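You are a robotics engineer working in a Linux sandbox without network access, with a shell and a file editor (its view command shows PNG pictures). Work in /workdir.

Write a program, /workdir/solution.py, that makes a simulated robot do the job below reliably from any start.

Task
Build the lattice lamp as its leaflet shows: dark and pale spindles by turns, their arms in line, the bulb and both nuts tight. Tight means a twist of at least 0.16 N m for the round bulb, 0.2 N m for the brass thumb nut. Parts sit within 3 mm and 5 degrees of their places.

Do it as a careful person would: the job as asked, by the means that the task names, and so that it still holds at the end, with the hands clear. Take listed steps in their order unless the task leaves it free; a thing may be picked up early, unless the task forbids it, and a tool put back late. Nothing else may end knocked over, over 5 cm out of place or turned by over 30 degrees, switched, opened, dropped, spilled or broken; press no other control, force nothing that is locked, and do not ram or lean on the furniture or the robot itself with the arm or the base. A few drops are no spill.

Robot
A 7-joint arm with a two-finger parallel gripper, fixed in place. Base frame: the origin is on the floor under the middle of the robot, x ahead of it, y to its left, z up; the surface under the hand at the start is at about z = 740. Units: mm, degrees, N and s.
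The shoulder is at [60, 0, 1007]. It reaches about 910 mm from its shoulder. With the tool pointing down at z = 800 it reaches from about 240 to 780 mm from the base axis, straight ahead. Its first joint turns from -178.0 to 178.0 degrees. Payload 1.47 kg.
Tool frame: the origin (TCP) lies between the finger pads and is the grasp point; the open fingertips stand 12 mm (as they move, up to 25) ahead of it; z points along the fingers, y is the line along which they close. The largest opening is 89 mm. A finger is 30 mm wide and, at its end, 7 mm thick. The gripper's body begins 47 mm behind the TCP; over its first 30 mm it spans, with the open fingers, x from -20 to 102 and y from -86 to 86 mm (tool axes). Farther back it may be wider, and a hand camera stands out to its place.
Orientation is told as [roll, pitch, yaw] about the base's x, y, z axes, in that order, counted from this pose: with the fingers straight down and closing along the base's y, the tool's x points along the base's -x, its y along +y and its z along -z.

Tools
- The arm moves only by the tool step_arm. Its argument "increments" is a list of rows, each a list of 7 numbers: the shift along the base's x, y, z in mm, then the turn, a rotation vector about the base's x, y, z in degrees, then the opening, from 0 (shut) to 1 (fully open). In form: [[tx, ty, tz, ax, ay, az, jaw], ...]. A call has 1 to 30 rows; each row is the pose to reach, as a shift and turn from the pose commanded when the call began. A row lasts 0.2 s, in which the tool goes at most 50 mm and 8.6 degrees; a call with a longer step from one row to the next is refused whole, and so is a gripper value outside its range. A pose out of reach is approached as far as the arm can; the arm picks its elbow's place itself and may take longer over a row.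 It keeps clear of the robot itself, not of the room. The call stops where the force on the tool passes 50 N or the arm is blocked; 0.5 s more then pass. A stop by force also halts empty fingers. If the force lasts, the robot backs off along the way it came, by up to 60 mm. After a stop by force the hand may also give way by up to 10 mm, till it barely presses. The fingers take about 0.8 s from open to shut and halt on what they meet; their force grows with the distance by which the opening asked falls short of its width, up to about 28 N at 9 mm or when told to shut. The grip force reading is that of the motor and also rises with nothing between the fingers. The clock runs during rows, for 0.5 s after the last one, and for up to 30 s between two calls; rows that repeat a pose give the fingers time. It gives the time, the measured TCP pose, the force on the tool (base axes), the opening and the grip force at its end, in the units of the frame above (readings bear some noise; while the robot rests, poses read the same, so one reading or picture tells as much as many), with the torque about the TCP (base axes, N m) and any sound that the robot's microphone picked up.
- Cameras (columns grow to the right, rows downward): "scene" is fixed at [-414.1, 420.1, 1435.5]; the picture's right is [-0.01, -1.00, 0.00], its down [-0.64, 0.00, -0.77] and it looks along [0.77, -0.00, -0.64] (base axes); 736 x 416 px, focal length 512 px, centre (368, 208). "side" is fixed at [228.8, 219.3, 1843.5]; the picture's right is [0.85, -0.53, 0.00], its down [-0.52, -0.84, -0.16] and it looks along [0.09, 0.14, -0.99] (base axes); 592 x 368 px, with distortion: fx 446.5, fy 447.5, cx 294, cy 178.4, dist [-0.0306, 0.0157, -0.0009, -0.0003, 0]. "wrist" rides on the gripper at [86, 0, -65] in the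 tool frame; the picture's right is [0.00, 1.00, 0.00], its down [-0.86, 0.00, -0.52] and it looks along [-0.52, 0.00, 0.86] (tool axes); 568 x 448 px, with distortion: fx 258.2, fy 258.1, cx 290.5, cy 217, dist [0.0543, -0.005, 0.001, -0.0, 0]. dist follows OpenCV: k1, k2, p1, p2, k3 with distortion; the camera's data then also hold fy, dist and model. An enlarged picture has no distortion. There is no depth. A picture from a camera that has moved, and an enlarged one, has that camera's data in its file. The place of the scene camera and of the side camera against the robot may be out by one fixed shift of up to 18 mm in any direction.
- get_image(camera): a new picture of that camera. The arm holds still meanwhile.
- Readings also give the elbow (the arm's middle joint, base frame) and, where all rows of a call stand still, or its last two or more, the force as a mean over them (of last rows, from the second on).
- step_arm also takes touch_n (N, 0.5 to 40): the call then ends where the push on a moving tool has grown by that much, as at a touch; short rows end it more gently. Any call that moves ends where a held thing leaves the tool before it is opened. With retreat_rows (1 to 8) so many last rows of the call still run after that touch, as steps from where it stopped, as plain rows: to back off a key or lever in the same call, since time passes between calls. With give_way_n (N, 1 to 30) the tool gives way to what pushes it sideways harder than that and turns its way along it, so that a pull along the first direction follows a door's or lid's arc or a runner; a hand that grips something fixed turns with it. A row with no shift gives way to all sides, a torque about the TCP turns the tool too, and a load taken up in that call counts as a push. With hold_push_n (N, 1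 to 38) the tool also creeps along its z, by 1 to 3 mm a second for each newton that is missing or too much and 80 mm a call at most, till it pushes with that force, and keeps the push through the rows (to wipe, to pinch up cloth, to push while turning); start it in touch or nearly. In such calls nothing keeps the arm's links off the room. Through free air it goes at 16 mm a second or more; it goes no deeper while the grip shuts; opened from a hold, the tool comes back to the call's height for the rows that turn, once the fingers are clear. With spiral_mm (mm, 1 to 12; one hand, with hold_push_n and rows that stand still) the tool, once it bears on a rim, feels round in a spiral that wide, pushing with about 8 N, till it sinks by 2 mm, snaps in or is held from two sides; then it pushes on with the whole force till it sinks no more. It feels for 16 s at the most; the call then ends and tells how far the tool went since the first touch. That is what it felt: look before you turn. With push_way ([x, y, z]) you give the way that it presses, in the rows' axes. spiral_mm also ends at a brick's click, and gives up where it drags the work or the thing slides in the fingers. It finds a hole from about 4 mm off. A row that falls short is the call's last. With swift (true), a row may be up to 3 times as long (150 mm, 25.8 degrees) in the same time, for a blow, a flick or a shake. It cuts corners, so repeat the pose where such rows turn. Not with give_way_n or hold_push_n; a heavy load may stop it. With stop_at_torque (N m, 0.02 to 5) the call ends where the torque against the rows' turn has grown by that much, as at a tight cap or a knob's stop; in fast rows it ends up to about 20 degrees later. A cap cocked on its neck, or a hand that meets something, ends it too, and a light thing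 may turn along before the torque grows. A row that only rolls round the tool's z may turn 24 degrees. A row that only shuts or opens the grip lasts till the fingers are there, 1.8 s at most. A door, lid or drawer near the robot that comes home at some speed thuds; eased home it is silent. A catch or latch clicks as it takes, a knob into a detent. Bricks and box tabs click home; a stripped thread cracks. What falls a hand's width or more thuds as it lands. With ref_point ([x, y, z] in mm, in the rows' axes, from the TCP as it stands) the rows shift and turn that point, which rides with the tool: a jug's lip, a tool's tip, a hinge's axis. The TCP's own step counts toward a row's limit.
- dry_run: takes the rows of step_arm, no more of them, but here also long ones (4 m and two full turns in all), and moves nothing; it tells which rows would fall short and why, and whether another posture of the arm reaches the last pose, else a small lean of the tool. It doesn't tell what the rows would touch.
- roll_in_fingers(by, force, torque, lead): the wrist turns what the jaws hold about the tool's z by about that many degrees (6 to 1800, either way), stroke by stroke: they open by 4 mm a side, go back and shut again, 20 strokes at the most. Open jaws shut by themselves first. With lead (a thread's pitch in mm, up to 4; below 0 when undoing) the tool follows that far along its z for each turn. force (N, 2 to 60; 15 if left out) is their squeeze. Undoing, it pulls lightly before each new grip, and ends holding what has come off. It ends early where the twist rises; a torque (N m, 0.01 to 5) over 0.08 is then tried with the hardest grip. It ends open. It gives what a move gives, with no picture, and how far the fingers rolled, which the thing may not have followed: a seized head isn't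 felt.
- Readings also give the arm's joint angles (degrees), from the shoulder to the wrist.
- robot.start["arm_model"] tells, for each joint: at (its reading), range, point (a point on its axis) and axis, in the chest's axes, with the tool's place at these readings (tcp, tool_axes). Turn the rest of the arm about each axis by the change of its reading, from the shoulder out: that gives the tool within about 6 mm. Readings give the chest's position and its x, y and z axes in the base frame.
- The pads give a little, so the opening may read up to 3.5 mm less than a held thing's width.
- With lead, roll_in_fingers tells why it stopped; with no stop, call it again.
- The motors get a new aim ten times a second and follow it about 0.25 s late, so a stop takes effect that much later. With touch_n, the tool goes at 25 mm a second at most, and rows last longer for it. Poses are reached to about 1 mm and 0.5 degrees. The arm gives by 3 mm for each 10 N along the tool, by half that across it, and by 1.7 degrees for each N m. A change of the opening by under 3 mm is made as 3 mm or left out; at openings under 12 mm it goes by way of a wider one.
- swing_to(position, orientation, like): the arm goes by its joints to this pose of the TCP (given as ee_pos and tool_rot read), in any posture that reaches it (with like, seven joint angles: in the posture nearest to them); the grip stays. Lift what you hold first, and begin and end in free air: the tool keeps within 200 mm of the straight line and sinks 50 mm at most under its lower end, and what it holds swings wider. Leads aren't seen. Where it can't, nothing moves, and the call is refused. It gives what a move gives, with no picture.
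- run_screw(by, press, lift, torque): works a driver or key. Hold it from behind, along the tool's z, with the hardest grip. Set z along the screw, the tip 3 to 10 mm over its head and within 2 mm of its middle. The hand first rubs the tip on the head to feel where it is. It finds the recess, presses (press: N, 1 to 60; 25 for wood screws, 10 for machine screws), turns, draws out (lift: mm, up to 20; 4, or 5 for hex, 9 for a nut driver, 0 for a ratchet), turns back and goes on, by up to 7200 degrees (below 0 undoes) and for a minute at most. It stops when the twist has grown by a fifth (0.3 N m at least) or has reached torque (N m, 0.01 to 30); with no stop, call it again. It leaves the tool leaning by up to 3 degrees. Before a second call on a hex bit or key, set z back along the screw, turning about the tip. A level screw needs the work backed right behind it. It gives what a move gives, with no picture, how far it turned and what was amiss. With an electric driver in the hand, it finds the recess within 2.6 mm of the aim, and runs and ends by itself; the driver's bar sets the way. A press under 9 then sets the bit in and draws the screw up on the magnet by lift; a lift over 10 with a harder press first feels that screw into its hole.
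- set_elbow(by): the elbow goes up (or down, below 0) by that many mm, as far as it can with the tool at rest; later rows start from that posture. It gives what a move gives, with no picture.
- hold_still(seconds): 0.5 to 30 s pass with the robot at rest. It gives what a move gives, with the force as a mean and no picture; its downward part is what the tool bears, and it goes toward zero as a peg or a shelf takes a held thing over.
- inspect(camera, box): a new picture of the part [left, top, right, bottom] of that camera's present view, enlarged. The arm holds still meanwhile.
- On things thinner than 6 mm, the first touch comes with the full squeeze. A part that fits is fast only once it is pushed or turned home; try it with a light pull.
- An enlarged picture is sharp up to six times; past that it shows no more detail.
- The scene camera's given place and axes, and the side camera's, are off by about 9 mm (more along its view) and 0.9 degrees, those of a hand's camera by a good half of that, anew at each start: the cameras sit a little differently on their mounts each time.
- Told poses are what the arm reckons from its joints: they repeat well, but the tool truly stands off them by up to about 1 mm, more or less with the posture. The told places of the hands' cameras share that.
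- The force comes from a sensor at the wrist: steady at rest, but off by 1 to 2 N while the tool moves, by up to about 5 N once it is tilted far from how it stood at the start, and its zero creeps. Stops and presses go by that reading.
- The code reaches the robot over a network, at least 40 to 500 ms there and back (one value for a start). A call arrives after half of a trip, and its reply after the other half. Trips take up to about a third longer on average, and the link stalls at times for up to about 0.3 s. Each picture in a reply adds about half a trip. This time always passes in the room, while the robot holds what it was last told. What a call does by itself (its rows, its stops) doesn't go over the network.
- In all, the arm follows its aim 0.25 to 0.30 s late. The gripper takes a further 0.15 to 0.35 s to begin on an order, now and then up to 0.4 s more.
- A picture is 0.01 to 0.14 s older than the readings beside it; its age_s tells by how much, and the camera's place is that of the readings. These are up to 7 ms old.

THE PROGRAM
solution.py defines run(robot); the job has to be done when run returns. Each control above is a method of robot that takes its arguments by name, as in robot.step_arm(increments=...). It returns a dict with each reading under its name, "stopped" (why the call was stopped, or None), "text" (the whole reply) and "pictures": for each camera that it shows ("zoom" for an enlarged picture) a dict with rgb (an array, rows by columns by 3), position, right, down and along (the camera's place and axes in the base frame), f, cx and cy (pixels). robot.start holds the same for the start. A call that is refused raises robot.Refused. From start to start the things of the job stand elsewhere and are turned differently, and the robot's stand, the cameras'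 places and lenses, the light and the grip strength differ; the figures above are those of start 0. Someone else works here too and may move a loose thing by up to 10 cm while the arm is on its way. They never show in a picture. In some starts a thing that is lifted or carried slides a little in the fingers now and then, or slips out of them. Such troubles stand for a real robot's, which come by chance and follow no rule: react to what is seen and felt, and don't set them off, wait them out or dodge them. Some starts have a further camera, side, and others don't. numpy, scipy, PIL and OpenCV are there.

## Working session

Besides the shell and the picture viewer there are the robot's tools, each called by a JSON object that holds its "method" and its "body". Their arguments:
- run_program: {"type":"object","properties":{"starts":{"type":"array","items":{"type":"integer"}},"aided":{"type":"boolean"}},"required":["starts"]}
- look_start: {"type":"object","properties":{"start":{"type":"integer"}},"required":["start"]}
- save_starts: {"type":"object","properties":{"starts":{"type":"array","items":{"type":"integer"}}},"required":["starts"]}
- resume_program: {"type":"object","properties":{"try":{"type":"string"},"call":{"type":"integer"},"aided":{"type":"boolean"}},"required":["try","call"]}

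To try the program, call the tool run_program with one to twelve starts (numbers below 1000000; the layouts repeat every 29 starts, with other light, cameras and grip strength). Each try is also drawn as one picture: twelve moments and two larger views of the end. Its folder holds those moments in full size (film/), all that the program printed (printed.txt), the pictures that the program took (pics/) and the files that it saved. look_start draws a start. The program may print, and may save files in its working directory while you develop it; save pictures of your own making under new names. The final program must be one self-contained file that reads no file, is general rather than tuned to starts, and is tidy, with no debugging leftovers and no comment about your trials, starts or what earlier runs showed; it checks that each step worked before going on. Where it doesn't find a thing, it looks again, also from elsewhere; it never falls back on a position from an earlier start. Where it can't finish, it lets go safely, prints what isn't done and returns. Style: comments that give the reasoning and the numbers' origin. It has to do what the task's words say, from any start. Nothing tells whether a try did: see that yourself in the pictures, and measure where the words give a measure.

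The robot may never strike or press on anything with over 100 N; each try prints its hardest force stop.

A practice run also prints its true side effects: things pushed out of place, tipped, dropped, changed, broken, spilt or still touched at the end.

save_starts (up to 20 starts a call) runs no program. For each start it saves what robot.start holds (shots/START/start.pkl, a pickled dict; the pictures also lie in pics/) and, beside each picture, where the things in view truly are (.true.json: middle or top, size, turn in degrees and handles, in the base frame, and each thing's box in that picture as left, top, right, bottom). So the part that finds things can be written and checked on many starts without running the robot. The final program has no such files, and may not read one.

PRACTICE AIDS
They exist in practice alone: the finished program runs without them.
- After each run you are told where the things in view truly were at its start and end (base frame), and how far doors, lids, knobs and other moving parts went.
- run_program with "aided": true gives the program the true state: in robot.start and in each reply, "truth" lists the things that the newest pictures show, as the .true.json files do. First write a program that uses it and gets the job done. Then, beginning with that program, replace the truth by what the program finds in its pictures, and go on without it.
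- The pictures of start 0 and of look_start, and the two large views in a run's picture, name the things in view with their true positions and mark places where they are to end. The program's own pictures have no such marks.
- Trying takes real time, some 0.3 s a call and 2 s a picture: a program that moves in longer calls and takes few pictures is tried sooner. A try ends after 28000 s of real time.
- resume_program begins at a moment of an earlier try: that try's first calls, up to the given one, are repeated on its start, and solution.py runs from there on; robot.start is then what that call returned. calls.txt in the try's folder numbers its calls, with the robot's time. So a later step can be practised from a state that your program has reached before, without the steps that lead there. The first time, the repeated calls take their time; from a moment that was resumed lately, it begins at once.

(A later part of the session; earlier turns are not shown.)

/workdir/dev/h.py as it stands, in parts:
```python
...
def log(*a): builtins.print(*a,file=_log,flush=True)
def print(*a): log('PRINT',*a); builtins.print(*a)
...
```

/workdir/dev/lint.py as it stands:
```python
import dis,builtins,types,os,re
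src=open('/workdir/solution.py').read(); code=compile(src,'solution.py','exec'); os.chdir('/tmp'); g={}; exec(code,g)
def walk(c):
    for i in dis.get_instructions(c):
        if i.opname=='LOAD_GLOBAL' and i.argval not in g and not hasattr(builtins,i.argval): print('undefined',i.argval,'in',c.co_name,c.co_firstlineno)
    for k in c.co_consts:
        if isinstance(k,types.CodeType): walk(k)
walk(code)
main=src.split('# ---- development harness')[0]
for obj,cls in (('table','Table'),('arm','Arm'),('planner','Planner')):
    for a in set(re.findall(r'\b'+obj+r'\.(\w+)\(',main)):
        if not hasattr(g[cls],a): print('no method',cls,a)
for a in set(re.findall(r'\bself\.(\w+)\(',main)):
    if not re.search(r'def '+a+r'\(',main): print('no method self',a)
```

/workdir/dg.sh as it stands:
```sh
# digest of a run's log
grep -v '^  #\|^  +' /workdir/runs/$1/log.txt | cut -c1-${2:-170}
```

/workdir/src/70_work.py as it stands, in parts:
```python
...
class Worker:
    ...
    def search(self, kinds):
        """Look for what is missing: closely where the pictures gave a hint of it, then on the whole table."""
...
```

```bash
cd /workdir && awk '/^in hand 693/{f=1} /RECOVER/{if(f)exit} f{print}' runs/038_start20/log.txt | cut -c1-200; echo ...; awk '/CHECKPOINT 836/{f=1} f{print}' runs/038_start20/log.txt | grep 'roll_in\|judge.*nut\|stopped:\|sound' | sed 's/{.by.: 360.*lead.: 1.25}//' | awk '/roll_in/{split($0,a,"[][,]"); printf "%s ",a[4]; next} {print substr($0,1,140)}'; echo; awk '/BUILD left nut/{f=1} f{print}' runs/038_start21/log.txt | grep 'roll_in\|judge.*nut\|stopped:\|sound\|lowered\|BUILD' | sed 's/{.by.: 360.*lead.: 1.25}//' | awk '/roll_in/{split($0,a,"[][,]"); printf "%s ",a[4]; next} {print substr($0,1,140)}' | head -30
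```

```text
in hand 693 0.82/211 0.82/211 0.84/211 0.84/212 0.82/211 [-0.0, 0.0, 0.0, -0.0, 0.0, -0.0]  
refit plinth 0.57/169 [-2.8, 2.9, 0.1, -0.0, 0.0, 0.2]
  #694 1x[-2.3,2.9,-0.4,0,-0,0.1,0] -> [399.2,-318.1,989.2] F[-0.5,0,-0.9] T[0.01,-0.07,0] w25.6  
  #695 2x[0,0,-9.2,0,0,0,0]{'touch_n': 8.0} -> [398.8,-318.2,979.4] F[-0.8,-0.3,-0.8] T[0.04,-0.12,0] w25.6  
  #696 5x[0,0,-6,0,0,0,0]{'touch_n': 9.0} -> [399.3,-318.6,977.5] F[-2,1.8,4.7] T[0,-0.03,0] w25.6  
lowered [0.2, -0.3, 1.8] calls 3
  #697 4x[0.3,-0.2,6.8,-0.1,0.1,-0,0] -> [398.8,-318.6,980.6] F[-0.4,0,-1.2] T[0.01,-0.05,0] w25.6  
  #698 1x[-0.6,0.7,0.1,0.1,-0.1,0,0] -> [398.3,-318,980.2] F[-0.4,0,-1] T[0.01,-0.05,0] w25.6  
  #699 5x[0,0,-6.9,-0,-0,-0,0]{'touch_n': 9.0} -> [398.7,-318.7,977.5] F[-1.9,1.8,4.3] T[-0.01,-0.01,0] w25.6  
lowered [-0.1, -0.9, 1.8] calls 2
  #700 4x[-0,-0.8,6.8,-0.1,0.1,-0,0] -> [398.5,-318.4,980.3] F[-0.6,0.2,-1.5] T[-0.03,-0.08,0] w25.6  
  #701 1x[-0.4,1.3,-0.2,0.1,-0.1,0,0] -> [397.9,-317.9,980.1] F[-0.6,-0.1,-1.2] T[0.01,-0.09,0] w25.6  
  #702 5x[0,0,-6.6,-0,-0,-0,0]{'touch_n': 9.0} -> [398.5,-318.3,977.6] F[-2.7,0.8,4.4] T[-0.02,0,-0.01] w25.6  
lowered [0.1, -1.0, 1.9] calls 2
  #703 4x[0.2,-0.9,6.9,-0.2,0.1,-0.1,0] -> [398,-318.2,980.4] F[-0.3,0.1,-1.4] T[-0.02,-0.05,0] w25.6  
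  #704 1x[-0.7,1.1,-0.2,0.2,-0.1,0.1,0] -> [397.2,-317.4,980.2] F[-0.3,0.2,-1.5] T[-0.02,-0.03,0] w25.6  
  #705 5x[0,0,-6.7,0,0,0,0]{'touch_n': 9.0} -> [398.1,-317.8,977.4] F[-2.4,1.4,4.8] T[0.05,-0.09,0] w25.6  
lowered [0.3, -0.7, 1.7] calls 2
  #706 4x[0.3,-0.6,6.7,-0.1,-0,-0,0] -> [397.6,-317.7,980.2] F[-0.4,-0.2,-1.1] T[0.03,-0.06,0] w25.6  
  #707 1x[-0.8,0.9,-0.2,0.1,0,0,0] -> [397,-317.3,980.1] F[-0.7,0.4,-1] T[-0.06,-0.11,0] w25.6  
  #708 5x[0,0,-6.5,-0,0,-0,0]{'touch_n': 9.0} -> [397.5,-317.8,977.5] F[-2.2,1.8,4.8] T[-0.01,-0.05,0.01] w25.6  
lowered [0.2, -1.0, 1.8] calls 2
  #709 roll_in_fingers{'by': 360,'force': 15,'torque': 0.27999999999999997,'lead': 1.25} -> [399.7,-320.7,991.5] F[-0.5,0.2,-0.2] T[-0.03,-0.08,0] w0.0  the grip shut on nothing
    TEXT fingers rolled: 270.0 | strokes: 3 | stopped: the grip shut on nothing
  #710 1x[0,0,0,0,0,0,0.4] -> [399.6,-320.7,991.4] F[-0.1,0.1,-0.6] T[-0.01,-0.02,0] w35.9  
  #711 3x[0,0,15,0,0,0,0.4] -> [399.3,-320.5,1006.2] F[-0.3,0.3,-0.9] T[-0.05,-0.05,0] w35.9  
  #712 3x[0,0,35,0,0,0,0.4] -> [399.3,-319.7,1041.3] F[-0.6,0.1,-0.8] T[-0.02,-0.09,0] w35.9  
judge 714 right nut False 0.96/287 [0.3, -0.6, 0.3, -0.1, 0.0, -0.0] 
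PRINT right nut: the part is not seen to sit right
...
judge 853 right nut False 0.76/312 [-0.5, 0.1, 0.8, -0.0, -0.0, -0.0] 
969.2 969.3 970.1 970.9 972.7 973.2 973.9 974.6 975.6 976.4 977.2 judge 896 right nut False 0.95/305 [-0.0, -1.1, 1.9, 0.0, 0.0, -0.0] 
judge 913 right nut False 0.75/311 [-0.2, -0.4, 0.7, 0.0, 0.0, -0.0] 
970 969.9 970.4 970.4 970.8 971.4 972.2 972.9 974 975.3 976.1 judge 956 right nut False 0.95/307 [-0.4, -1.0, 1.4, 0.0, 0.0, -0.0] 
judge 973 right nut False 0.78/311 [-0.3, -0.4, 0.7, 0.0, -0.0, -0.0] 
968.6 969.1 968.5 969.5 971.1 971.6 972.5 973.1 974.1 976.1 974.3 judge 1017 right nut False 0.92/317 [0.5, -0.6, 4.8, 0.0, 0.0, 0.0] 
judge 1035 right nut False 0.78/314 [0.2, -0.2, 4.0, 0.0, 0.0, 0.0] 
971 969.8 968.8     TEXT fingers rolled: 293.0 | strokes: 5 | stopped: the twist at the wrist rose to the torque asked for
judge 1070 right nut True 0.94/320 [0.2, -0.0, -0.1, -0.1, -0.0, 0.0] 

CHECKPOINT 715 BUILD left nut t 1326.8
lowered [0.1, -0.3, 1.2] calls 3
lowered [1.0, 0.0, 1.0] calls 2
977.2 977.2 977.8 977.4 976.7 977.2 991     TEXT fingers rolled: 27.0 | strokes: 1 | stopped: the grip shut on nothing
judge 750 left nut False 0.98/304 [0.2, 0.5, 0.9, -0.0, -0.0, 0.0] 
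judge 768 left nut False 0.82/320 [0.1, 0.5, 0.4, -0.0, 0.0, 0.0] 
CHECKPOINT 791 BUILD left nut t 1637.2
968.1     TEXT fingers rolled: 21.0 | strokes: 2 | stopped: the twist at the wrist rose to the torque asked for
judge 802 left nut False 0.96/334 [-0.6, -1.0, 3.0, 0.0, -0.0, -0.0] 
judge 821 left nut True 0.80/319 [0.1, 0.3, 0.4, -0.0, 0.0, 0.0] 
CHECKPOINT 845 BUILD right nut t 1743.4
lowered [0.6, 0.2, 1.3] calls 3
lowered [0.7, -0.1, 1.2] calls 2
975.8 974.9 973.6 973 971.4 970.5 969.6     TEXT fingers rolled: 304.0 | strokes: 8 | stopped: the twist at the wrist rose to the torque asked for
judge 882 right nut True 0.97/332 [0.4, 0.1, 0.4, 0.0, 0.0, 0.0] 
CHECKPOINT 897 BUILD panel t 2063.9
```

```bash
cd /workdir && for s in 20 21 22 23 24; do grep '^refit' runs/038_start$s/log.txt | awk -v s=$s '{split($0,a,"[][,]"); if (a[2]*a[2]+a[3]*a[3]>3.2 || $0 ~ / 0\.[0-3].\//) print s,$0}'; done; bash dg.sh 038_start23 150 | grep -B3 'PRINT upper'; awk '/BUILD upper spindle 3/{f=1} /RECOVER/{if(f)exit} f{print}' runs/038_start21/log.txt | awk '/^in hand/{f=1} f{print}' | cut -c1-170
```

```text
20 refit middle rail 0.00/0 [-0.0, -0.0, -0.0, -0.0, -0.0, -0.0]
20 refit plinth 0.57/169 [-2.8, 2.9, 0.1, -0.0, 0.0, 0.2]
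21 refit plinth 0.72/246 [2.0, -0.3, -0.1, -0.0, -0.0, 0.0]
21 refit rack 0.87/70 [1.9, 0.0, 0.1, 0.0, 0.0, -0.1]
23 refit middle rail 0.35/43 [0.1, 0.1, -0.0, -0.0, -0.0, 0.0]
23 refit middle rail 0.37/47 [0.4, 0.4, 0.0, -0.0, 0.0, -0.0]
take 496 0.86/1073 [-0.2, 0.0, -0.1, 0.0, 0.1, -0.1]  w 17.9
in hand 505 0.78/437 0.78/437 0.79/469 0.80/474 0.78/437 [0.0, -0.0, 0.0, -0.0, 0.0, -0.0]  
refit middle rail 0.35/43 [0.1, 0.1, -0.0, -0.0, -0.0, 0.0]
PRINT upper spindle 4: the place is not where it was
in hand 547 0.75/384 0.75/384 0.76/421 0.76/421 0.75/384 [0.0, 0.0, 0.0, 0.0, 0.0, -0.0]  
refit middle rail 0.73/64 [0.5, 0.1, 0.0, 0.0, 0.0, -0.2]
  #548 1x[-0.3,0.7,0.2,-0.2,0.4,-0.1,0] -> [445.2,-195.2,945.6] F[0.1,-0.7,-0.4] T[0.1,0.01,0.01] w18.0  
  #549 5x[0,0,-24.4,0,0,0,0]{'touch_n': 6.0} -> [445.2,-195.3,920.9] F[-0.1,-0.7,-0.6] T[0.1,0,0.03] w18.0  
  #550 6x[0,0,-8.5,0,0,0,0]{'touch_n': 14.0} -> [445.1,-195.8,912.7] F[0.6,-1.2,-0.3] T[0.04,0.01,0.02] w18.0  
  #551 5x[0,0,-6.5,0,0,0,0]{'touch_n': 9.0} -> [445.8,-195.8,911.3] F[-0.2,-0.9,0.4] T[0.06,0.02,0.02] w18.0  stopped in row 5: TOUCH; the commanded pose now lies on the 
lowered [0.2, -0.2, 3.1] calls 4
  #552 7x[0,0,34.3,0,0,0,0] -> [445.3,-195.2,945.4] F[0.1,-0.4,-0.5] T[0.06,0.02,0.02] w18.0  
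  #553 6x[-0.5,0.6,204.4,0,-0.1,0,0] -> [444.7,-194.6,1149.8] F[-0.1,-1,-0.6] T[0.14,0.01,0.02] w18.0  
  #554 3x[-10.7,5.4,0,20.1,-0.4,0,0] -> [433.4,-189,1149.7] F[-0.1,-0.8,-0.4] T[0.13,-0.02,0.03] w18.0  
  #555 1x[0,0,0,0,0,0,0] -> [433.4,-189.1,1149.6] F[0,-0.7,-0.4] T[0.11,0,0.03] w18.0  
  #556 3x[10.6,-5.8,-0.4,-20.1,0.2,-0.2,0] -> [444.2,-194.8,1148.6] F[-0.3,-0.5,-0.9] T[0.06,-0.03,0.04] w18.0  
  #557 6x[-0,0,-204.4,-0,-0,-0,0] -> [443.4,-194.1,944.5] F[-0.5,-0.8,-0.7] T[0.08,-0.05,0.04] w18.0  
in hand 559 0.74/384 0.74/384 0.76/421 0.76/421 0.74/384 [-0.0, 0.0, 0.0, 0.0, -0.0, -0.0]  
refit middle rail 0.76/68 [-0.2, 0.4, 0.0, 0.0, -0.0, 0.3]
  #560 1x[0.9,-0.4,-0,0.1,0,0.4,0] -> [445.3,-194.7,944.9] F[0,-0.4,-0.5] T[0.06,0.01,0.03] w18.0  
  #561 5x[0,0,-23.8,-0,-0,-0,0]{'touch_n': 6.0} -> [445.4,-194.7,920.7] F[-0.2,-0.5,-0.6] T[0.07,-0.03,0.04] w18.0  
  #562 6x[0,0,-8.5,-0,-0,-0,0]{'touch_n': 14.0} -> [445.1,-194.9,912] F[0,-0.3,-0.3] T[0.06,0.02,0.02] w18.0  
  #563 5x[0,0,-6.5,-0,-0,-0,0]{'touch_n': 9.0} -> [445.8,-195.1,911.3] F[-0.3,-0.9,0.2] T[0.08,0.01,0.03] w18.0  stopped in row 5: TOUCH; the commanded pose now lies on t
lowered [0.8, -0.1, 3.1] calls 4
PRINT upper spindle 3: the part does not go home
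```

```bash
cd /workdir && cat > dev/t35.py <<'EOF'
# the TCP during the rolls on the threads
import sys,re,glob,numpy as np
for d in sorted(sum((glob.glob(f'/workdir/runs/{r}_*') for r in sys.argv[1:]),[])):
    t=open(d+'/log.txt').read()
    for m in re.finditer(r'BUILD (left nut|right nut|bulb) t.*?(?=CHECKPOINT)',t,re.S):
        L=m[0].split('\n'); k=[i for i,l in enumerate(L) if 'roll_in' in l]
        if not k: continue
        pos=lambda l:np.array(eval(re.search(r'-> (\[.*?\])',l)[1])); p0=pos([l for l in L[:k[0]] if '->' in l][-1]); P=np.array([pos(L[i]) for i in k])-p0
        print(d[-2:],m[1][0],len(re.findall('lowered',m[0])),'xy',' '.join(f'{np.hypot(*p[:2]):.1f}' for p in P),'| z',' '.join(f'{p[2]:.0f}' for p in P),re.findall(r'rolled: (\d+)',m[0])[-1])
EOF
python3 dev/t35.py 036 037 038 | grep -v ' b ' | cut -c1-130
```

```text
38 l 1 xy 0.3 0.4 0.6 0.3 0.9 0.4 0.6 | z -1 -3 -4 -5 -7 -8 -8 1
38 r 3 xy 0.6 0.8 1.2 1.4 0.4 0.8 1.5 | z -1 -3 -4 -5 -6 -7 -7 1
40 l 2 xy 0.4 0.2 0.8 0.8 0.9 1.5 0.6 | z -1 -2 -4 -5 -6 -8 -7 47
40 r 2 xy 0.6 0.6 0.7 0.6 0.5 0.5 0.4 | z -1 -2 -3 -4 -5 -7 -7 20
45 l 2 xy 0.8 0.9 0.7 1.1 0.8 1.1 0.8 | z -1 -2 -2 -4 -5 -6 -6 21
45 r 2 xy 0.7 1.2 0.6 1.4 1.6 1.2 1.4 | z -1 -2 -3 -4 -5 -6 -6 20
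47 l 2 xy 0.9 0.4 0.6 0.5 1.2 0.6 0.7 | z -1 -2 -4 -5 -6 -7 -7 51
47 r 1 xy 0.2 0.2 0.4 0.8 0.5 0.9 0.5 0.7 | z -2 -3 -4 -6 -7 -8 -7 -6 178
32 l 2 xy 0.3 0.4 0.3 1.1 0.4 0.4 0.2 | z -1 -2 -2 -4 -6 -7 -7 11
32 r 2 xy 0.3 0.4 0.2 0.7 0.6 1.1 0.9 | z -1 -2 -3 -4 -6 -7 -8 52
34 l 1 xy 1.1 0.9 0.4 0.6 0.7 0.4 0.3 | z -1 -1 -2 -4 -5 -6 -6 35
34 r 1 xy 0.4 0.6 0.9 0.8 1.1 1.3 1.3 | z -1 -3 -4 -5 -7 -8 -7 151
36 l 1 xy 1.0 0.9 0.7 1.1 0.9 0.6 0.6 | z -2 -3 -4 -5 -6 -7 -7 63
36 r 2 xy 0.4 0.4 0.9 0.5 0.8 1.2 1.3 | z -0 -2 -3 -4 -5 -6 -6 40
37 l 1 xy 0.1 0.4 0.4 0.4 0.6 0.5 0.3 0.2 | z -1 -2 -3 -4 -6 -7 -8 -8 135
37 r 2 xy 0.6 1.0 0.7 0.6 0.9 1.0 0.4 | z -1 -2 -3 -4 -5 -6 -6 214
58 l 1 xy 0.8 1.8 0.8 1.3 1.1 0.6 0.4 | z -2 -3 -4 -5 -6 -8 -8 1
58 r 2 xy 0.9 0.5 1.6 0.7 1.4 1.4 1.0 | z 0 -1 -3 -4 -6 -8 -8 232
20 l 2 xy 0.3 2.0 3.0 3.1 4.0 3.7 4.0 | z -1 -2 -3 -4 -5 -5 -5 1
20 r 5 xy 3.6 | z 14 270
20 r 0 xy 1.4 1.8 1.8 0.7 2.1 2.5 2.6 2.2 2.5 3.4 2.3 | z 0 0 0 1 2 3 3 4 5 6 7 360
20 r 0 xy 1.1 0.9 0.9 0.9 0.5 0.4 0.4 0.2 0.8 0.8 0.3 | z 1 0 1 2 2 2 3 3 4 5 6 360
20 r 0 xy 1.3 1.2 1.0 0.8 1.4 1.3 2.1 0.8 1.0 1.4 1.7 | z 0 0 1 2 4 4 5 6 7 8 8 360
20 r 0 xy 0.2 0.6 0.4 0.2 0.9 0.8 1.4 0.7 1.5 0.9 0.9 | z -0 -0 0 0 1 1 2 3 4 5 6 360
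20 r 0 xy 1.0 0.6 0.2 0.4 0.9 0.9 1.0 0.5 0.6 1.6 0.3 | z -0 0 -1 0 2 2 3 4 5 7 5 360
20 r 0 xy 0.5 0.5 0.6 | z -2 -3 -4 293
21 l 2 xy 0.5 0.4 0.7 0.6 0.4 0.5 0.3 | z 0 0 1 1 -0 0 14 27
21 l 0 xy 0.5 | z 0 21
21 r 2 xy 1.4 1.0 1.2 0.7 1.1 1.0 1.1 | z -1 -2 -3 -4 -5 -6 -7 304
22 l 2 xy 0.5 0.7 0.6 0.5 1.0 1.5 1.6 | z -1 -2 -3 -5 -6 -7 -7 10
22 r 3 xy 0.6 0.8 0.2 0.3 0.9 1.0 1.1 | z -2 -2 -3 -5 -6 -7 -7 1
23 l 2 xy 0.8 0.6 1.4 0.7 0.7 1.0 1.0 | z -1 -3 -4 -5 -6 -7 -7 65
23 r 1 xy 0.7 2.1 1.1 1.0 1.3 1.2 1.0 | z -1 -1 -3 -4 -5 -6 -6 47
24 l 2 xy 0.4 0.4 0.9 0.2 0.0 0.6 0.3 | z -1 -2 -3 -4 -5 -7 -6 46
24 r 1 xy 0.5 0.9 0.5 0.9 0.9 0.4 0.6 | z -2 -4 -5 -6 -8 -10 -10 10
```

```bash
cd /workdir && wc -l src/*.py && cat build.sh && cat src/80_build.py
```

```text
   230 src/10_shapes.py
   100 src/20_models.py
   307 src/30_vision.py
   350 src/40_search.py
   112 src/45_grips.py
   181 src/50_arm.py
   230 src/60_plan.py
   347 src/70_work.py
   384 src/80_build.py
  2241 total
# [ONLY="['panel']"] build.sh [dev script] [run checkpoint]
cd /workdir; if [ -z "$1" ]; then cat src/*.py > solution.py; else cat src/*.py dev/h.py dev/$1.py > solution.py; fi
if [ -n "$2" ]; then sed -i "s/^CK=None/CK=('$2',$3)/" solution.py; fi
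if [ -n "$ONLY" ]; then sed -i "s/^ONLY=None/ONLY=$ONLY/" solution.py; fi
python3 dev/lint.py


# ---------------------------------------------------------------------------
# Building the lamp.
# ---------------------------------------------------------------------------
# A place gives a part's pose in the plinth's frame, the heights over it at which the part meets a hole
# or rod, and the pose against it in which the hand's work on the part ends.
Place = collections.namedtuple('Place', 'name kind pose entries before', defaults=((), np.eye(4)))
THREADS = {'bulb': (2.8, .16), 'nut': (1.25, .2)}       # lead, and the twist that the task asks for
PATIENCE = 7        # hitches at one place
MIDDLE_RAIL = shift(0, ROW, BAR_TOP + POST_LENGTH)


class Builder(Worker):
    """Works through the leaflet."""

    def __init__(self, robot):
        super().__init__(robot)
        self.places = []
        self.tight = set()      # the names of the places whose thread was felt to be tight
        self.askew = []         # the built-in spindles whose arms were last seen out of line

    def read_leaflet(self):
        """The leaflet's steps in their order."""
        def away(x):
            return np.linalg.norm((apply(self.table.plinth.pose, [x, ROW, 0]) - self.arm.shoulder)[:2])

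        # The hand leans away from the rods and toward the robot, so outer and far spindles go first.
        holes = sorted(range(-2, 3), key=lambda k: (abs(k) < 2, -away(k * PITCH)))
        rods = (('left', -ROD_X), ('right', ROD_X))
        places = [Place('bulb', 'bulb', shift(0, SOCKET_Y, 56.4), (SOCKET_TOP - 64.4,), shift(z=8.))]
        for level, rail_name, floor, colours in (('lower', 'middle rail', BAR_TOP, ('dark', 'pale')),
                                                 ('upper', 'top rail', MIDDLE_RAIL[2, 3] + 20, ('pale', 'dark'))):
            places += [Place(f'{level} {side} post', 'post', shift(x, ROW, floor), (ROD_TOP - floor,)) for side, x in rods]
            places += [Place(f'{level} spindle {k + 3}', colours[k % 2] + ' spindle',
                             shift(k * PITCH, ROW, floor - TENON), (TENON,)) for k in holes]
            places.append(Place(rail_name, rail_name, shift(0, ROW, floor + POST_LENGTH),
                                (ROD_TOP - floor - POST_LENGTH, TENON)))
        places += [Place(f'{side} nut', 'nut', shift(x, ROW, 202.), (), shift(z=7.)) for side, x in rods]
        # The finger behind the top rail needs the panel leaning back, so it is let go 6 mm over the slot's floor.
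        self.places = places + [Place('panel', 'panel', shift(0, SLOT_Y, SLOT_FLOOR), (SLOT_TOP - SLOT_FLOOR - 6.,),
                                      shift(z=10.) @ turn('x', -3.) @ shift(z=-4.))]

    def undone(self):
        return [place for place in self.places if all(thing.place != place.name for thing in self.table.things)]

    def layer(self, place):
        """The posts and spindles that stand free when this place's turn has come."""
        before = itertools.takewhile(lambda other: other is not place, self.places)
        return list(itertools.takewhile(lambda other: other.name.startswith(('lower', 'upper')), list(before)[::-1]))

    def goal(self, place):
        """What carries the place, and the part's pose there."""
        plinth = self.table.plinth
        if place.name.startswith('upper spindle'):
            rail = self.table.all('middle rail')[0]
            return rail, twin(rail.kind, rail.pose, plinth.pose) @ inverse(MIDDLE_RAIL) @ place.pose
        return plinth, plinth.pose @ place.pose

    @staticmethod
    def hover(place):
        """The height over its goal at which a part is looked at: clear of its neighbours' arms, or of the rod."""
        return max(place.entries, default=0.) + (28. if 'spindle' in place.kind else 14.)

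    def plan(self, place, things, begun=None):
        """The best plan for getting one of the things into the place; any that lie on the plinth go first."""
        base, goal = self.goal(place)
        plans = [self.planner.plan(thing, goal @ place.before, base, self.hover(place), begun) for thing in things]
        plans = [plan for plan in plans if np.isfinite(plan.cost)]
        if not plans:
            raise Hitch('no grip has room', things[0].centre) if things else Hitch('no such part is to be seen')
        return min(plans, key=lambda plan: (not self.table.over_plinth(plan.thing.centre), plan.cost))

    def fetch(self, place):
        """Take a part for the place, planning anew on what a close look shows."""
        arm, table = self.arm, self.table
        for panel in table.loose('panel') if place.kind == 'panel' else ():
            views = self.study(panel.centre, 130., 3)
            fit(panel, views, table.others(panel), FREE, (8., 6., 4., 3., 2.))
            table.find_lean(panel, views)
            self.confirm(panel, views)
        plan = self.plan(place, table.loose(place.kind))
        for _ in range(4):
            tool = plan.source @ plan.grip.tool
            arm.set_opening(plan.grip.gap + 3.)
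            self.travel(shift(z=60) @ tool)
            view = self.look(plan.thing)
            plan = self.plan(place, [plan.thing], plan.grip)
            if arm.steps(tool, plan.source @ plan.grip.tool, 15., 12.) < 1 and plan.grip.gap < arm.opening + 1.:
                self.take(plan, view)
                return plan
        raise Hitch('the looks do not agree')

    def slot_in(self, goal):
        """The slot is barely longer than the panel, so one corner goes in first and is drawn to the slot's end."""
        arm = self.arm

        def at(along, height, tilt=3.):
            corner = goal @ shift(90.)
            return (shift(z=height) @ corner @ shift(along, across) @ turn('y', tilt) @ inverse(corner)
                    @ goal @ inverse(self.in_hand))

        def resisted(tool, mm):
            self.press(tool, mm, 4.)
            touched = arm.reply['stopped']
            arm.rest()
            return touched or abs((arm.torque - torque) @ tool[:3, 1]) > .18 or arm.force[2] - force[2] > 2.

        # The slot's mouth lies 11 mm over the goal and takes the panel from 1.6 mm off; the stops at its ends reach to 7.
        for across in (0., 2., -2., 4., -4.):
            self.check(arm.glide(at(-7., 15.), 6.))
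            arm.rest()
            force, torque = arm.force, arm.torque
            if not resisted(at(-7., 1.5), 1.5):
                break
            self.check(arm.glide(at(-7., 15.), 6.))
        else:
            raise Hitch('the panel does not go in')
        for along in np.arange(-4., 8., 1.2):
            if resisted(at(along, 1.5), 1.5):
                break
        if resisted(at(along - 1., 0., 0.), 1.5) and resisted(at(along - 2., 0., 0.), 1.5):
            raise Hitch('an end of the panel is caught')

    def put_panel(self, place, plan):
        """The panel can't be laid aside, so after a miss it is squared up on the table and brought anew."""
        for attempt in range(4):
            if attempt or not plan.final:
                self.change_grip(grips('panel')[0])
            base, goal = self.goal(place)
            goal = self.planner.rate(Relief(self.table.others(self.held)), 'panel', goal @ place.before, [self.grip], 30.)[1][0]
            try:
                return self.slot_in(self.carry(plan._replace(base=base, goal=goal), self.hover(place)))
            except Hitch as hitch:
                if not self.held or attempt == 3:
                    raise
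                print(f'{place.name}: {hitch}')
                self.rise()

    def centre_nut(self, goal):
        """Set the nut on the rod's tip, and follow the tip's push until it sits centred."""
        for _ in range(4):
            push = self.lower(goal, ())
            if np.linalg.norm(push[:2]) < 2.:
                return
            goal = shift(*.6 * unit(push[:2])) @ goal
            self.check(self.arm.glide(shift(z=3.) @ self.arm.pose, 2.))
        self.lower(goal, ())

    def start_thread(self):
        """The fingers roll about the tool's axis, so a part that has slid is turned till its thread holds, and taken anew."""
        arm, axis = self.arm, shift(*self.held.pose[:3, 3])
        self.check(arm.glide(axis @ turn('z', -45.) @ inverse(axis) @ arm.aim, 12.))
        arm.set_opening(self.grip.gap)
        self.in_hand = inverse(self.grip.tool)
        self.check(arm.glide(axis @ turn('z', bearing(self.held.pose[:3, 0])) @ self.grip.tool, 6.))

    def tighten(self, place):
        """Screw the part in the fingers down until the wrist feels the twist, with some to spare."""
        if self.held and self.arm.steps(self.in_hand, inverse(self.grip.tool), 2.5, 1.5) > 1:
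            self.start_thread()
        lead, twist_asked = THREADS[place.kind]
        spare = 1.4
        for _ in range(int(10. / lead) + 3):        # the threads are 8 mm long
            stopped = self.arm.command('roll_in_fingers', by=360, force=15, torque=spare * twist_asked, lead=lead)
            if 'rose to the torque' in (stopped or ''):
                self.tight.add(place.name)
                break
            if 'nothing' in (stopped or ''):
                break
            spare = 1.15 if stopped else spare

    def right_panel(self, place):
        """The slot lets the panel lean so far that its middle is 4.7 mm off.  Upright it stays so, but
        a nudge often sends it over to the other side, so it is looked at after each one."""
        arm, goal, opening, height = self.arm, self.goal(place)[1], 64., 2 * SHAPES['panel'].centre[2]
        # The rear finger works between the crest and a nut; the other one passes in front of the lattice.
        tools = [goal @ hand_pose((x, -opening / 2, height + fingertip(opening)), heading)
                 for x, heading in ((70., 0.), (-70., 180.))]
        tool = tools[self.planner.easiest([shift(z=65.) @ tool for tool in tools], opening) or 0]

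        def at(back, up):
            """The pose with the rear pad's tip so far from the middle of the upright panel's top edge."""
            return shift(*back * goal[:3, 1] + up * UP) @ tool

        arm.set_opening(opening)
        self.travel(at(14., 65.))
        for nudge in range(30):
            self.check(arm.glide(at(14., 9.), 5., touch_n=4.))
            self.robot.hold_still(seconds=2.)       # it rocks for a while
            panel = self.sight(place, [self.picture(Thing('panel', goal), 14.)])
            edge = apply(inverse(goal) @ panel.pose, height * UP)[1] if panel else 0.
            if abs(edge) < 4.6:
                return
            if edge > 0:
                # It tips onto its foot by itself once its top edge is within 3 mm of upright.
                self.check(arm.glide(at(14., -5.), 3., touch_n=3.))
                self.check(arm.glide(at(3.6 - .5 * (nudge % 4), -5.), .5))
            else:
                # No finger fits between it and the rail, so the fingertip bears on its edge and takes it along.
                self.check(arm.glide(at(edge - 2.5, 5.), 5., touch_n=4.))
                self.press(at(edge - 2.5, -4.), .6, 3.)
                for way in (-.6 * UP, (2.5 - edge) * goal[:3, 1], 5. * UP):
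                    self.check(arm.glide(shift(*way) @ arm.aim, 1.))

    def push_flat(self, spindle, yaw):
        """Square a spindle that is turned by the yaw with a light push of the shut fingertips; tells if they had room.

        Their 14 mm wide edge bears on the block's face; where the spindle is turned far, on the bead of its nearer arm."""
        arm, far = self.arm, abs(yaw) > 20.
        # The hand leans away from the rail; its leading corner lies 16 mm aside and 2 mm behind the tips.
        tools = [(side[:3, 1], side @ hand_pose((np.copysign(14. * far, yaw), 8.75, 40.), 90. * np.sign(tilt), tilt)
                  @ shift(16. * np.sign(tilt), 0, 2. - fingertip(0.)))
                 for side in (spindle.pose, spindle.pose @ turn('z', 180.)) for tilt in (28, 33, 40, 50, 60, -40, -50, -60)]
        starts, nears, ends = ([shift(*mm * outward) @ tool for outward, tool in tools] for mm in (16., 11., -2.5 if far else -5.))
        k = self.planner.easiest(starts, 2., [tool for _, tool in tools])
        if k is None:
            return False
        arm.set_opening(0.)
        self.travel(starts[k])
        self.check(arm.glide(nears[k], 3., touch_n=3.))
        self.press(ends[k], .5, 4.5)
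        self.check(arm.glide(starts[k], 3.))
        return True

    def line_up_arms(self):
        """A spindle between the rails may turn while the nuts are put on."""
        table = self.table
        for pushes in range(6):
            views, yaws = self.study(apply(table.plinth.pose, MIDDLE_RAIL[:3, 3] + 10. * UP), 110., 4), {}
            for spindle in table.all('dark spindle') + table.all('pale spindle'):
                seen, others = Thing(spindle.kind, spindle.pose), table.others(spindle)
                turned = [Thing(seen.kind, seen.pose @ turn('z', yaw)) for yaw in range(-88, 89, 8)]
                seen.pose = max(turned, key=lambda trial: evidence(trial, views, others)).pose
                best_of(seen, [seen.pose @ turn('z', yaw) for yaw in range(-8, 9, 4)], np.zeros((1, 3)), views, others, 1.)
                fit(seen, views, others, doubt([1., 1., .5, .5, .5, 5.]), (1.2, .7, .5, .4, .3))
                yaws[spindle] = wrap(2 * bearing((inverse(spindle.pose) @ seen.pose)[:3, 0])) / 2
            # The pictures tell a spindle's turn to about 1.5 degrees.
            self.askew = [spindle for spindle in yaws if abs(yaws[spindle]) > (3.3 if pushes < 2 else 4.2)]
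            if pushes == 5 or not any([self.push_flat(spindle, yaws[spindle]) for spindle in self.askew]):
                return

    def install(self, place):
        """Get a part into the place and see that it sits there."""
        goal = self.goal(place)[1]
        started = [thing for thing in self.table.loose(place.kind)
                   if place.kind in THREADS and np.linalg.norm((thing.pose - goal)[:2, 3]) < 4.]
        if started:
            plan = self.plan(place, started)
            tool, self.grip = shift(z=(plan.thing.pose - plan.goal)[2, 3]) @ plan.goal @ plan.grip.tool, plan.grip
            self.arm.set_opening(plan.grip.gap)
            self.travel(shift(z=20.) @ tool)
            self.check(self.arm.glide(tool, 5., touch_n=6.))
        else:
            for _ in range(3):
                plan = self.fetch(place)
                if plan.final or place.kind == 'panel':
                    break
                self.stand(plan)
            else:
                raise Hitch('the part cannot be brought to a grip that fits')
            if place.kind == 'panel':
                self.put_panel(place, plan)
            elif place.kind == 'nut':
                self.deliver(plan, self.hover(place), self.centre_nut)
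            else:
                self.deliver(plan, self.hover(place), lambda goal: self.lower(goal, place.entries))
        if place.kind in THREADS:
            self.tighten(place)
        plan.thing.pose = self.goal(place)[1]
        self.release(plan.thing.pose)
        if place.kind == 'panel':
            if self.askew:      # on its stand the panel may have been in the way
                self.line_up_arms()
            self.right_panel(place)
            views = self.study(plan.thing.centre, 130., 3)
        else:
            views = [self.picture(plan.thing, 10.)]
            align(views[0], self.table.landmarks(plan.thing), self.table.things)
        if not self.judge(place, views):
            raise Hitch('the part is not seen to sit right', goal[:3, 3])

    def sight(self, place, views):
        """The part at or near the place as the pictures show it, if they show one."""
        table, goal = self.table, self.goal(place)[1]
        thing = Thing(place.kind, goal)
        table.things = [other for other in table.things
                        if other.kind != thing.kind or np.linalg.norm(other.centre - thing.centre) > 20.]
        if place.kind == 'panel':
            table.find_lean(thing, views)
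        else:
            best_of(thing, [goal], np.arange(0., 11., 1.5)[:, None] * UP, views, table.things, 1.)
            spreads = [.3, .3, 3., .1, .1, .1] if place.kind in THREADS else [1.5, 1.5, 1.5, 1.5, 1.5, 2.]
            fit(thing, views, table.things, doubt(spreads))
            if 'spindle' in thing.kind:
                table.find_arms(thing, views, .04)
        if match(thing, views, table.things)[0] < (THERE if len(views) > 1 else .5):
            return None
        table.things.append(thing)
        return thing

    def judge(self, place, views):
        """Tell whether a part sits right at the place; one that only sits near it counts as loose."""
        thing, goal = self.sight(place, views), self.goal(place)[1]
        if not thing:
            return False
        # Within the task's 3 mm and 5 degrees, less what the pictures may be out by.  The panel is
        # judged at its foot, as taking it out again would not cure a lean; a spindle's last degrees
        # of turn are pushed out once the nuts are on.
        mark, most = (np.zeros(3), 4.6) if place.kind == 'panel' else (thing.shape.centre, 3.2)
        seen = twin(thing.kind, thing.pose, goal)
        off = np.linalg.norm(apply(seen, mark) - apply(goal, mark))
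        turned = angle_between(seen[:3, 0], goal[:3, 0]) if len(symmetries(thing.kind)) < 24 else 0.
        if off < 2.6 and turned < 7. and angle_between(seen[:3, 2], UP) < most:
            if place.kind not in THREADS or place.name in self.tight:
                thing.place, thing.pose = place.name, goal
        return bool(thing.place)

    def check_layer(self, rail):
        """Before a rail shuts them in, see that the posts and spindles still sit right."""
        spot = apply(self.table.plinth.pose @ rail.pose, [0, 0, -25.])
        views = self.study(spot, 130., 3)
        if not all([self.judge(place, views) for place in self.layer(rail)]):
            raise Hitch('a part under it does not sit right', spot)

    def recover(self, place, spot):
        """After a hitch: get clear with an empty hand, and see how things stand where it happened."""
        table = self.table
        self.empty_hand()
        views = []
        if table.over_plinth(spot, 60.):
            views = self.study(apply(table.plinth.pose, [0., ROW / 2, place.pose[2, 3] / 2 + 40.]), 170., 4)
            table.follow_plinth(views)
            for other in self.layer(place) + [place]:
                self.judge(other, views)
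        table.review(views + self.study(spot, 170., 5), spot, 140.)     # things are moved by 100 mm at most
        self.search(PARTS)

    def empty_hand(self):
        if self.held:
            self.set_down()
        if not self.arm.jaw:
            self.arm.set_opening(self.arm.opening + 12.)
        self.rise()

    def build(self):
        """Work through the places; after a hitch, put things in order and go on from the first one undone."""
        hitches = collections.Counter()
        upset = spot = None
        while self.undone() and max(hitches.values(), default=0) < PATIENCE:
            place = upset or self.undone()[0]
            try:
                if upset:
                    self.recover(place, spot)
                else:
                    if 'rail' in place.kind:
                        self.check_layer(place)
                    elif place.kind == 'panel' and hitches[place.name] < 3:
                        self.line_up_arms()
                    self.install(place)
                upset = None
            except (Hitch, self.robot.Refused) as hitch:
                print(f'{place.name}: {hitch}')
                hitches[place.name] += 1
                upset, spot = place, getattr(hitch, 'spot', None)
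                spot = np.r_[(self.arm.pose[:3, 3] if spot is None else spot)[:2], TABLE + 20.]


def run(robot):
    builder = Builder(robot)
    try:
        builder.survey()
        builder.read_leaflet()
        builder.build()
        builder.empty_hand()
    except (Hitch, robot.Refused) as hitch:
        print(f'stopped: {hitch}')
    undone = [place.name for place in builder.undone()] + [f'arms of {spindle.place}' for spindle in builder.askew]
    if not builder.places:
        print('nothing is built')
    elif undone:
        print('not done: ' + ', '.join(undone))
    else:
        print('the lamp is built')
```

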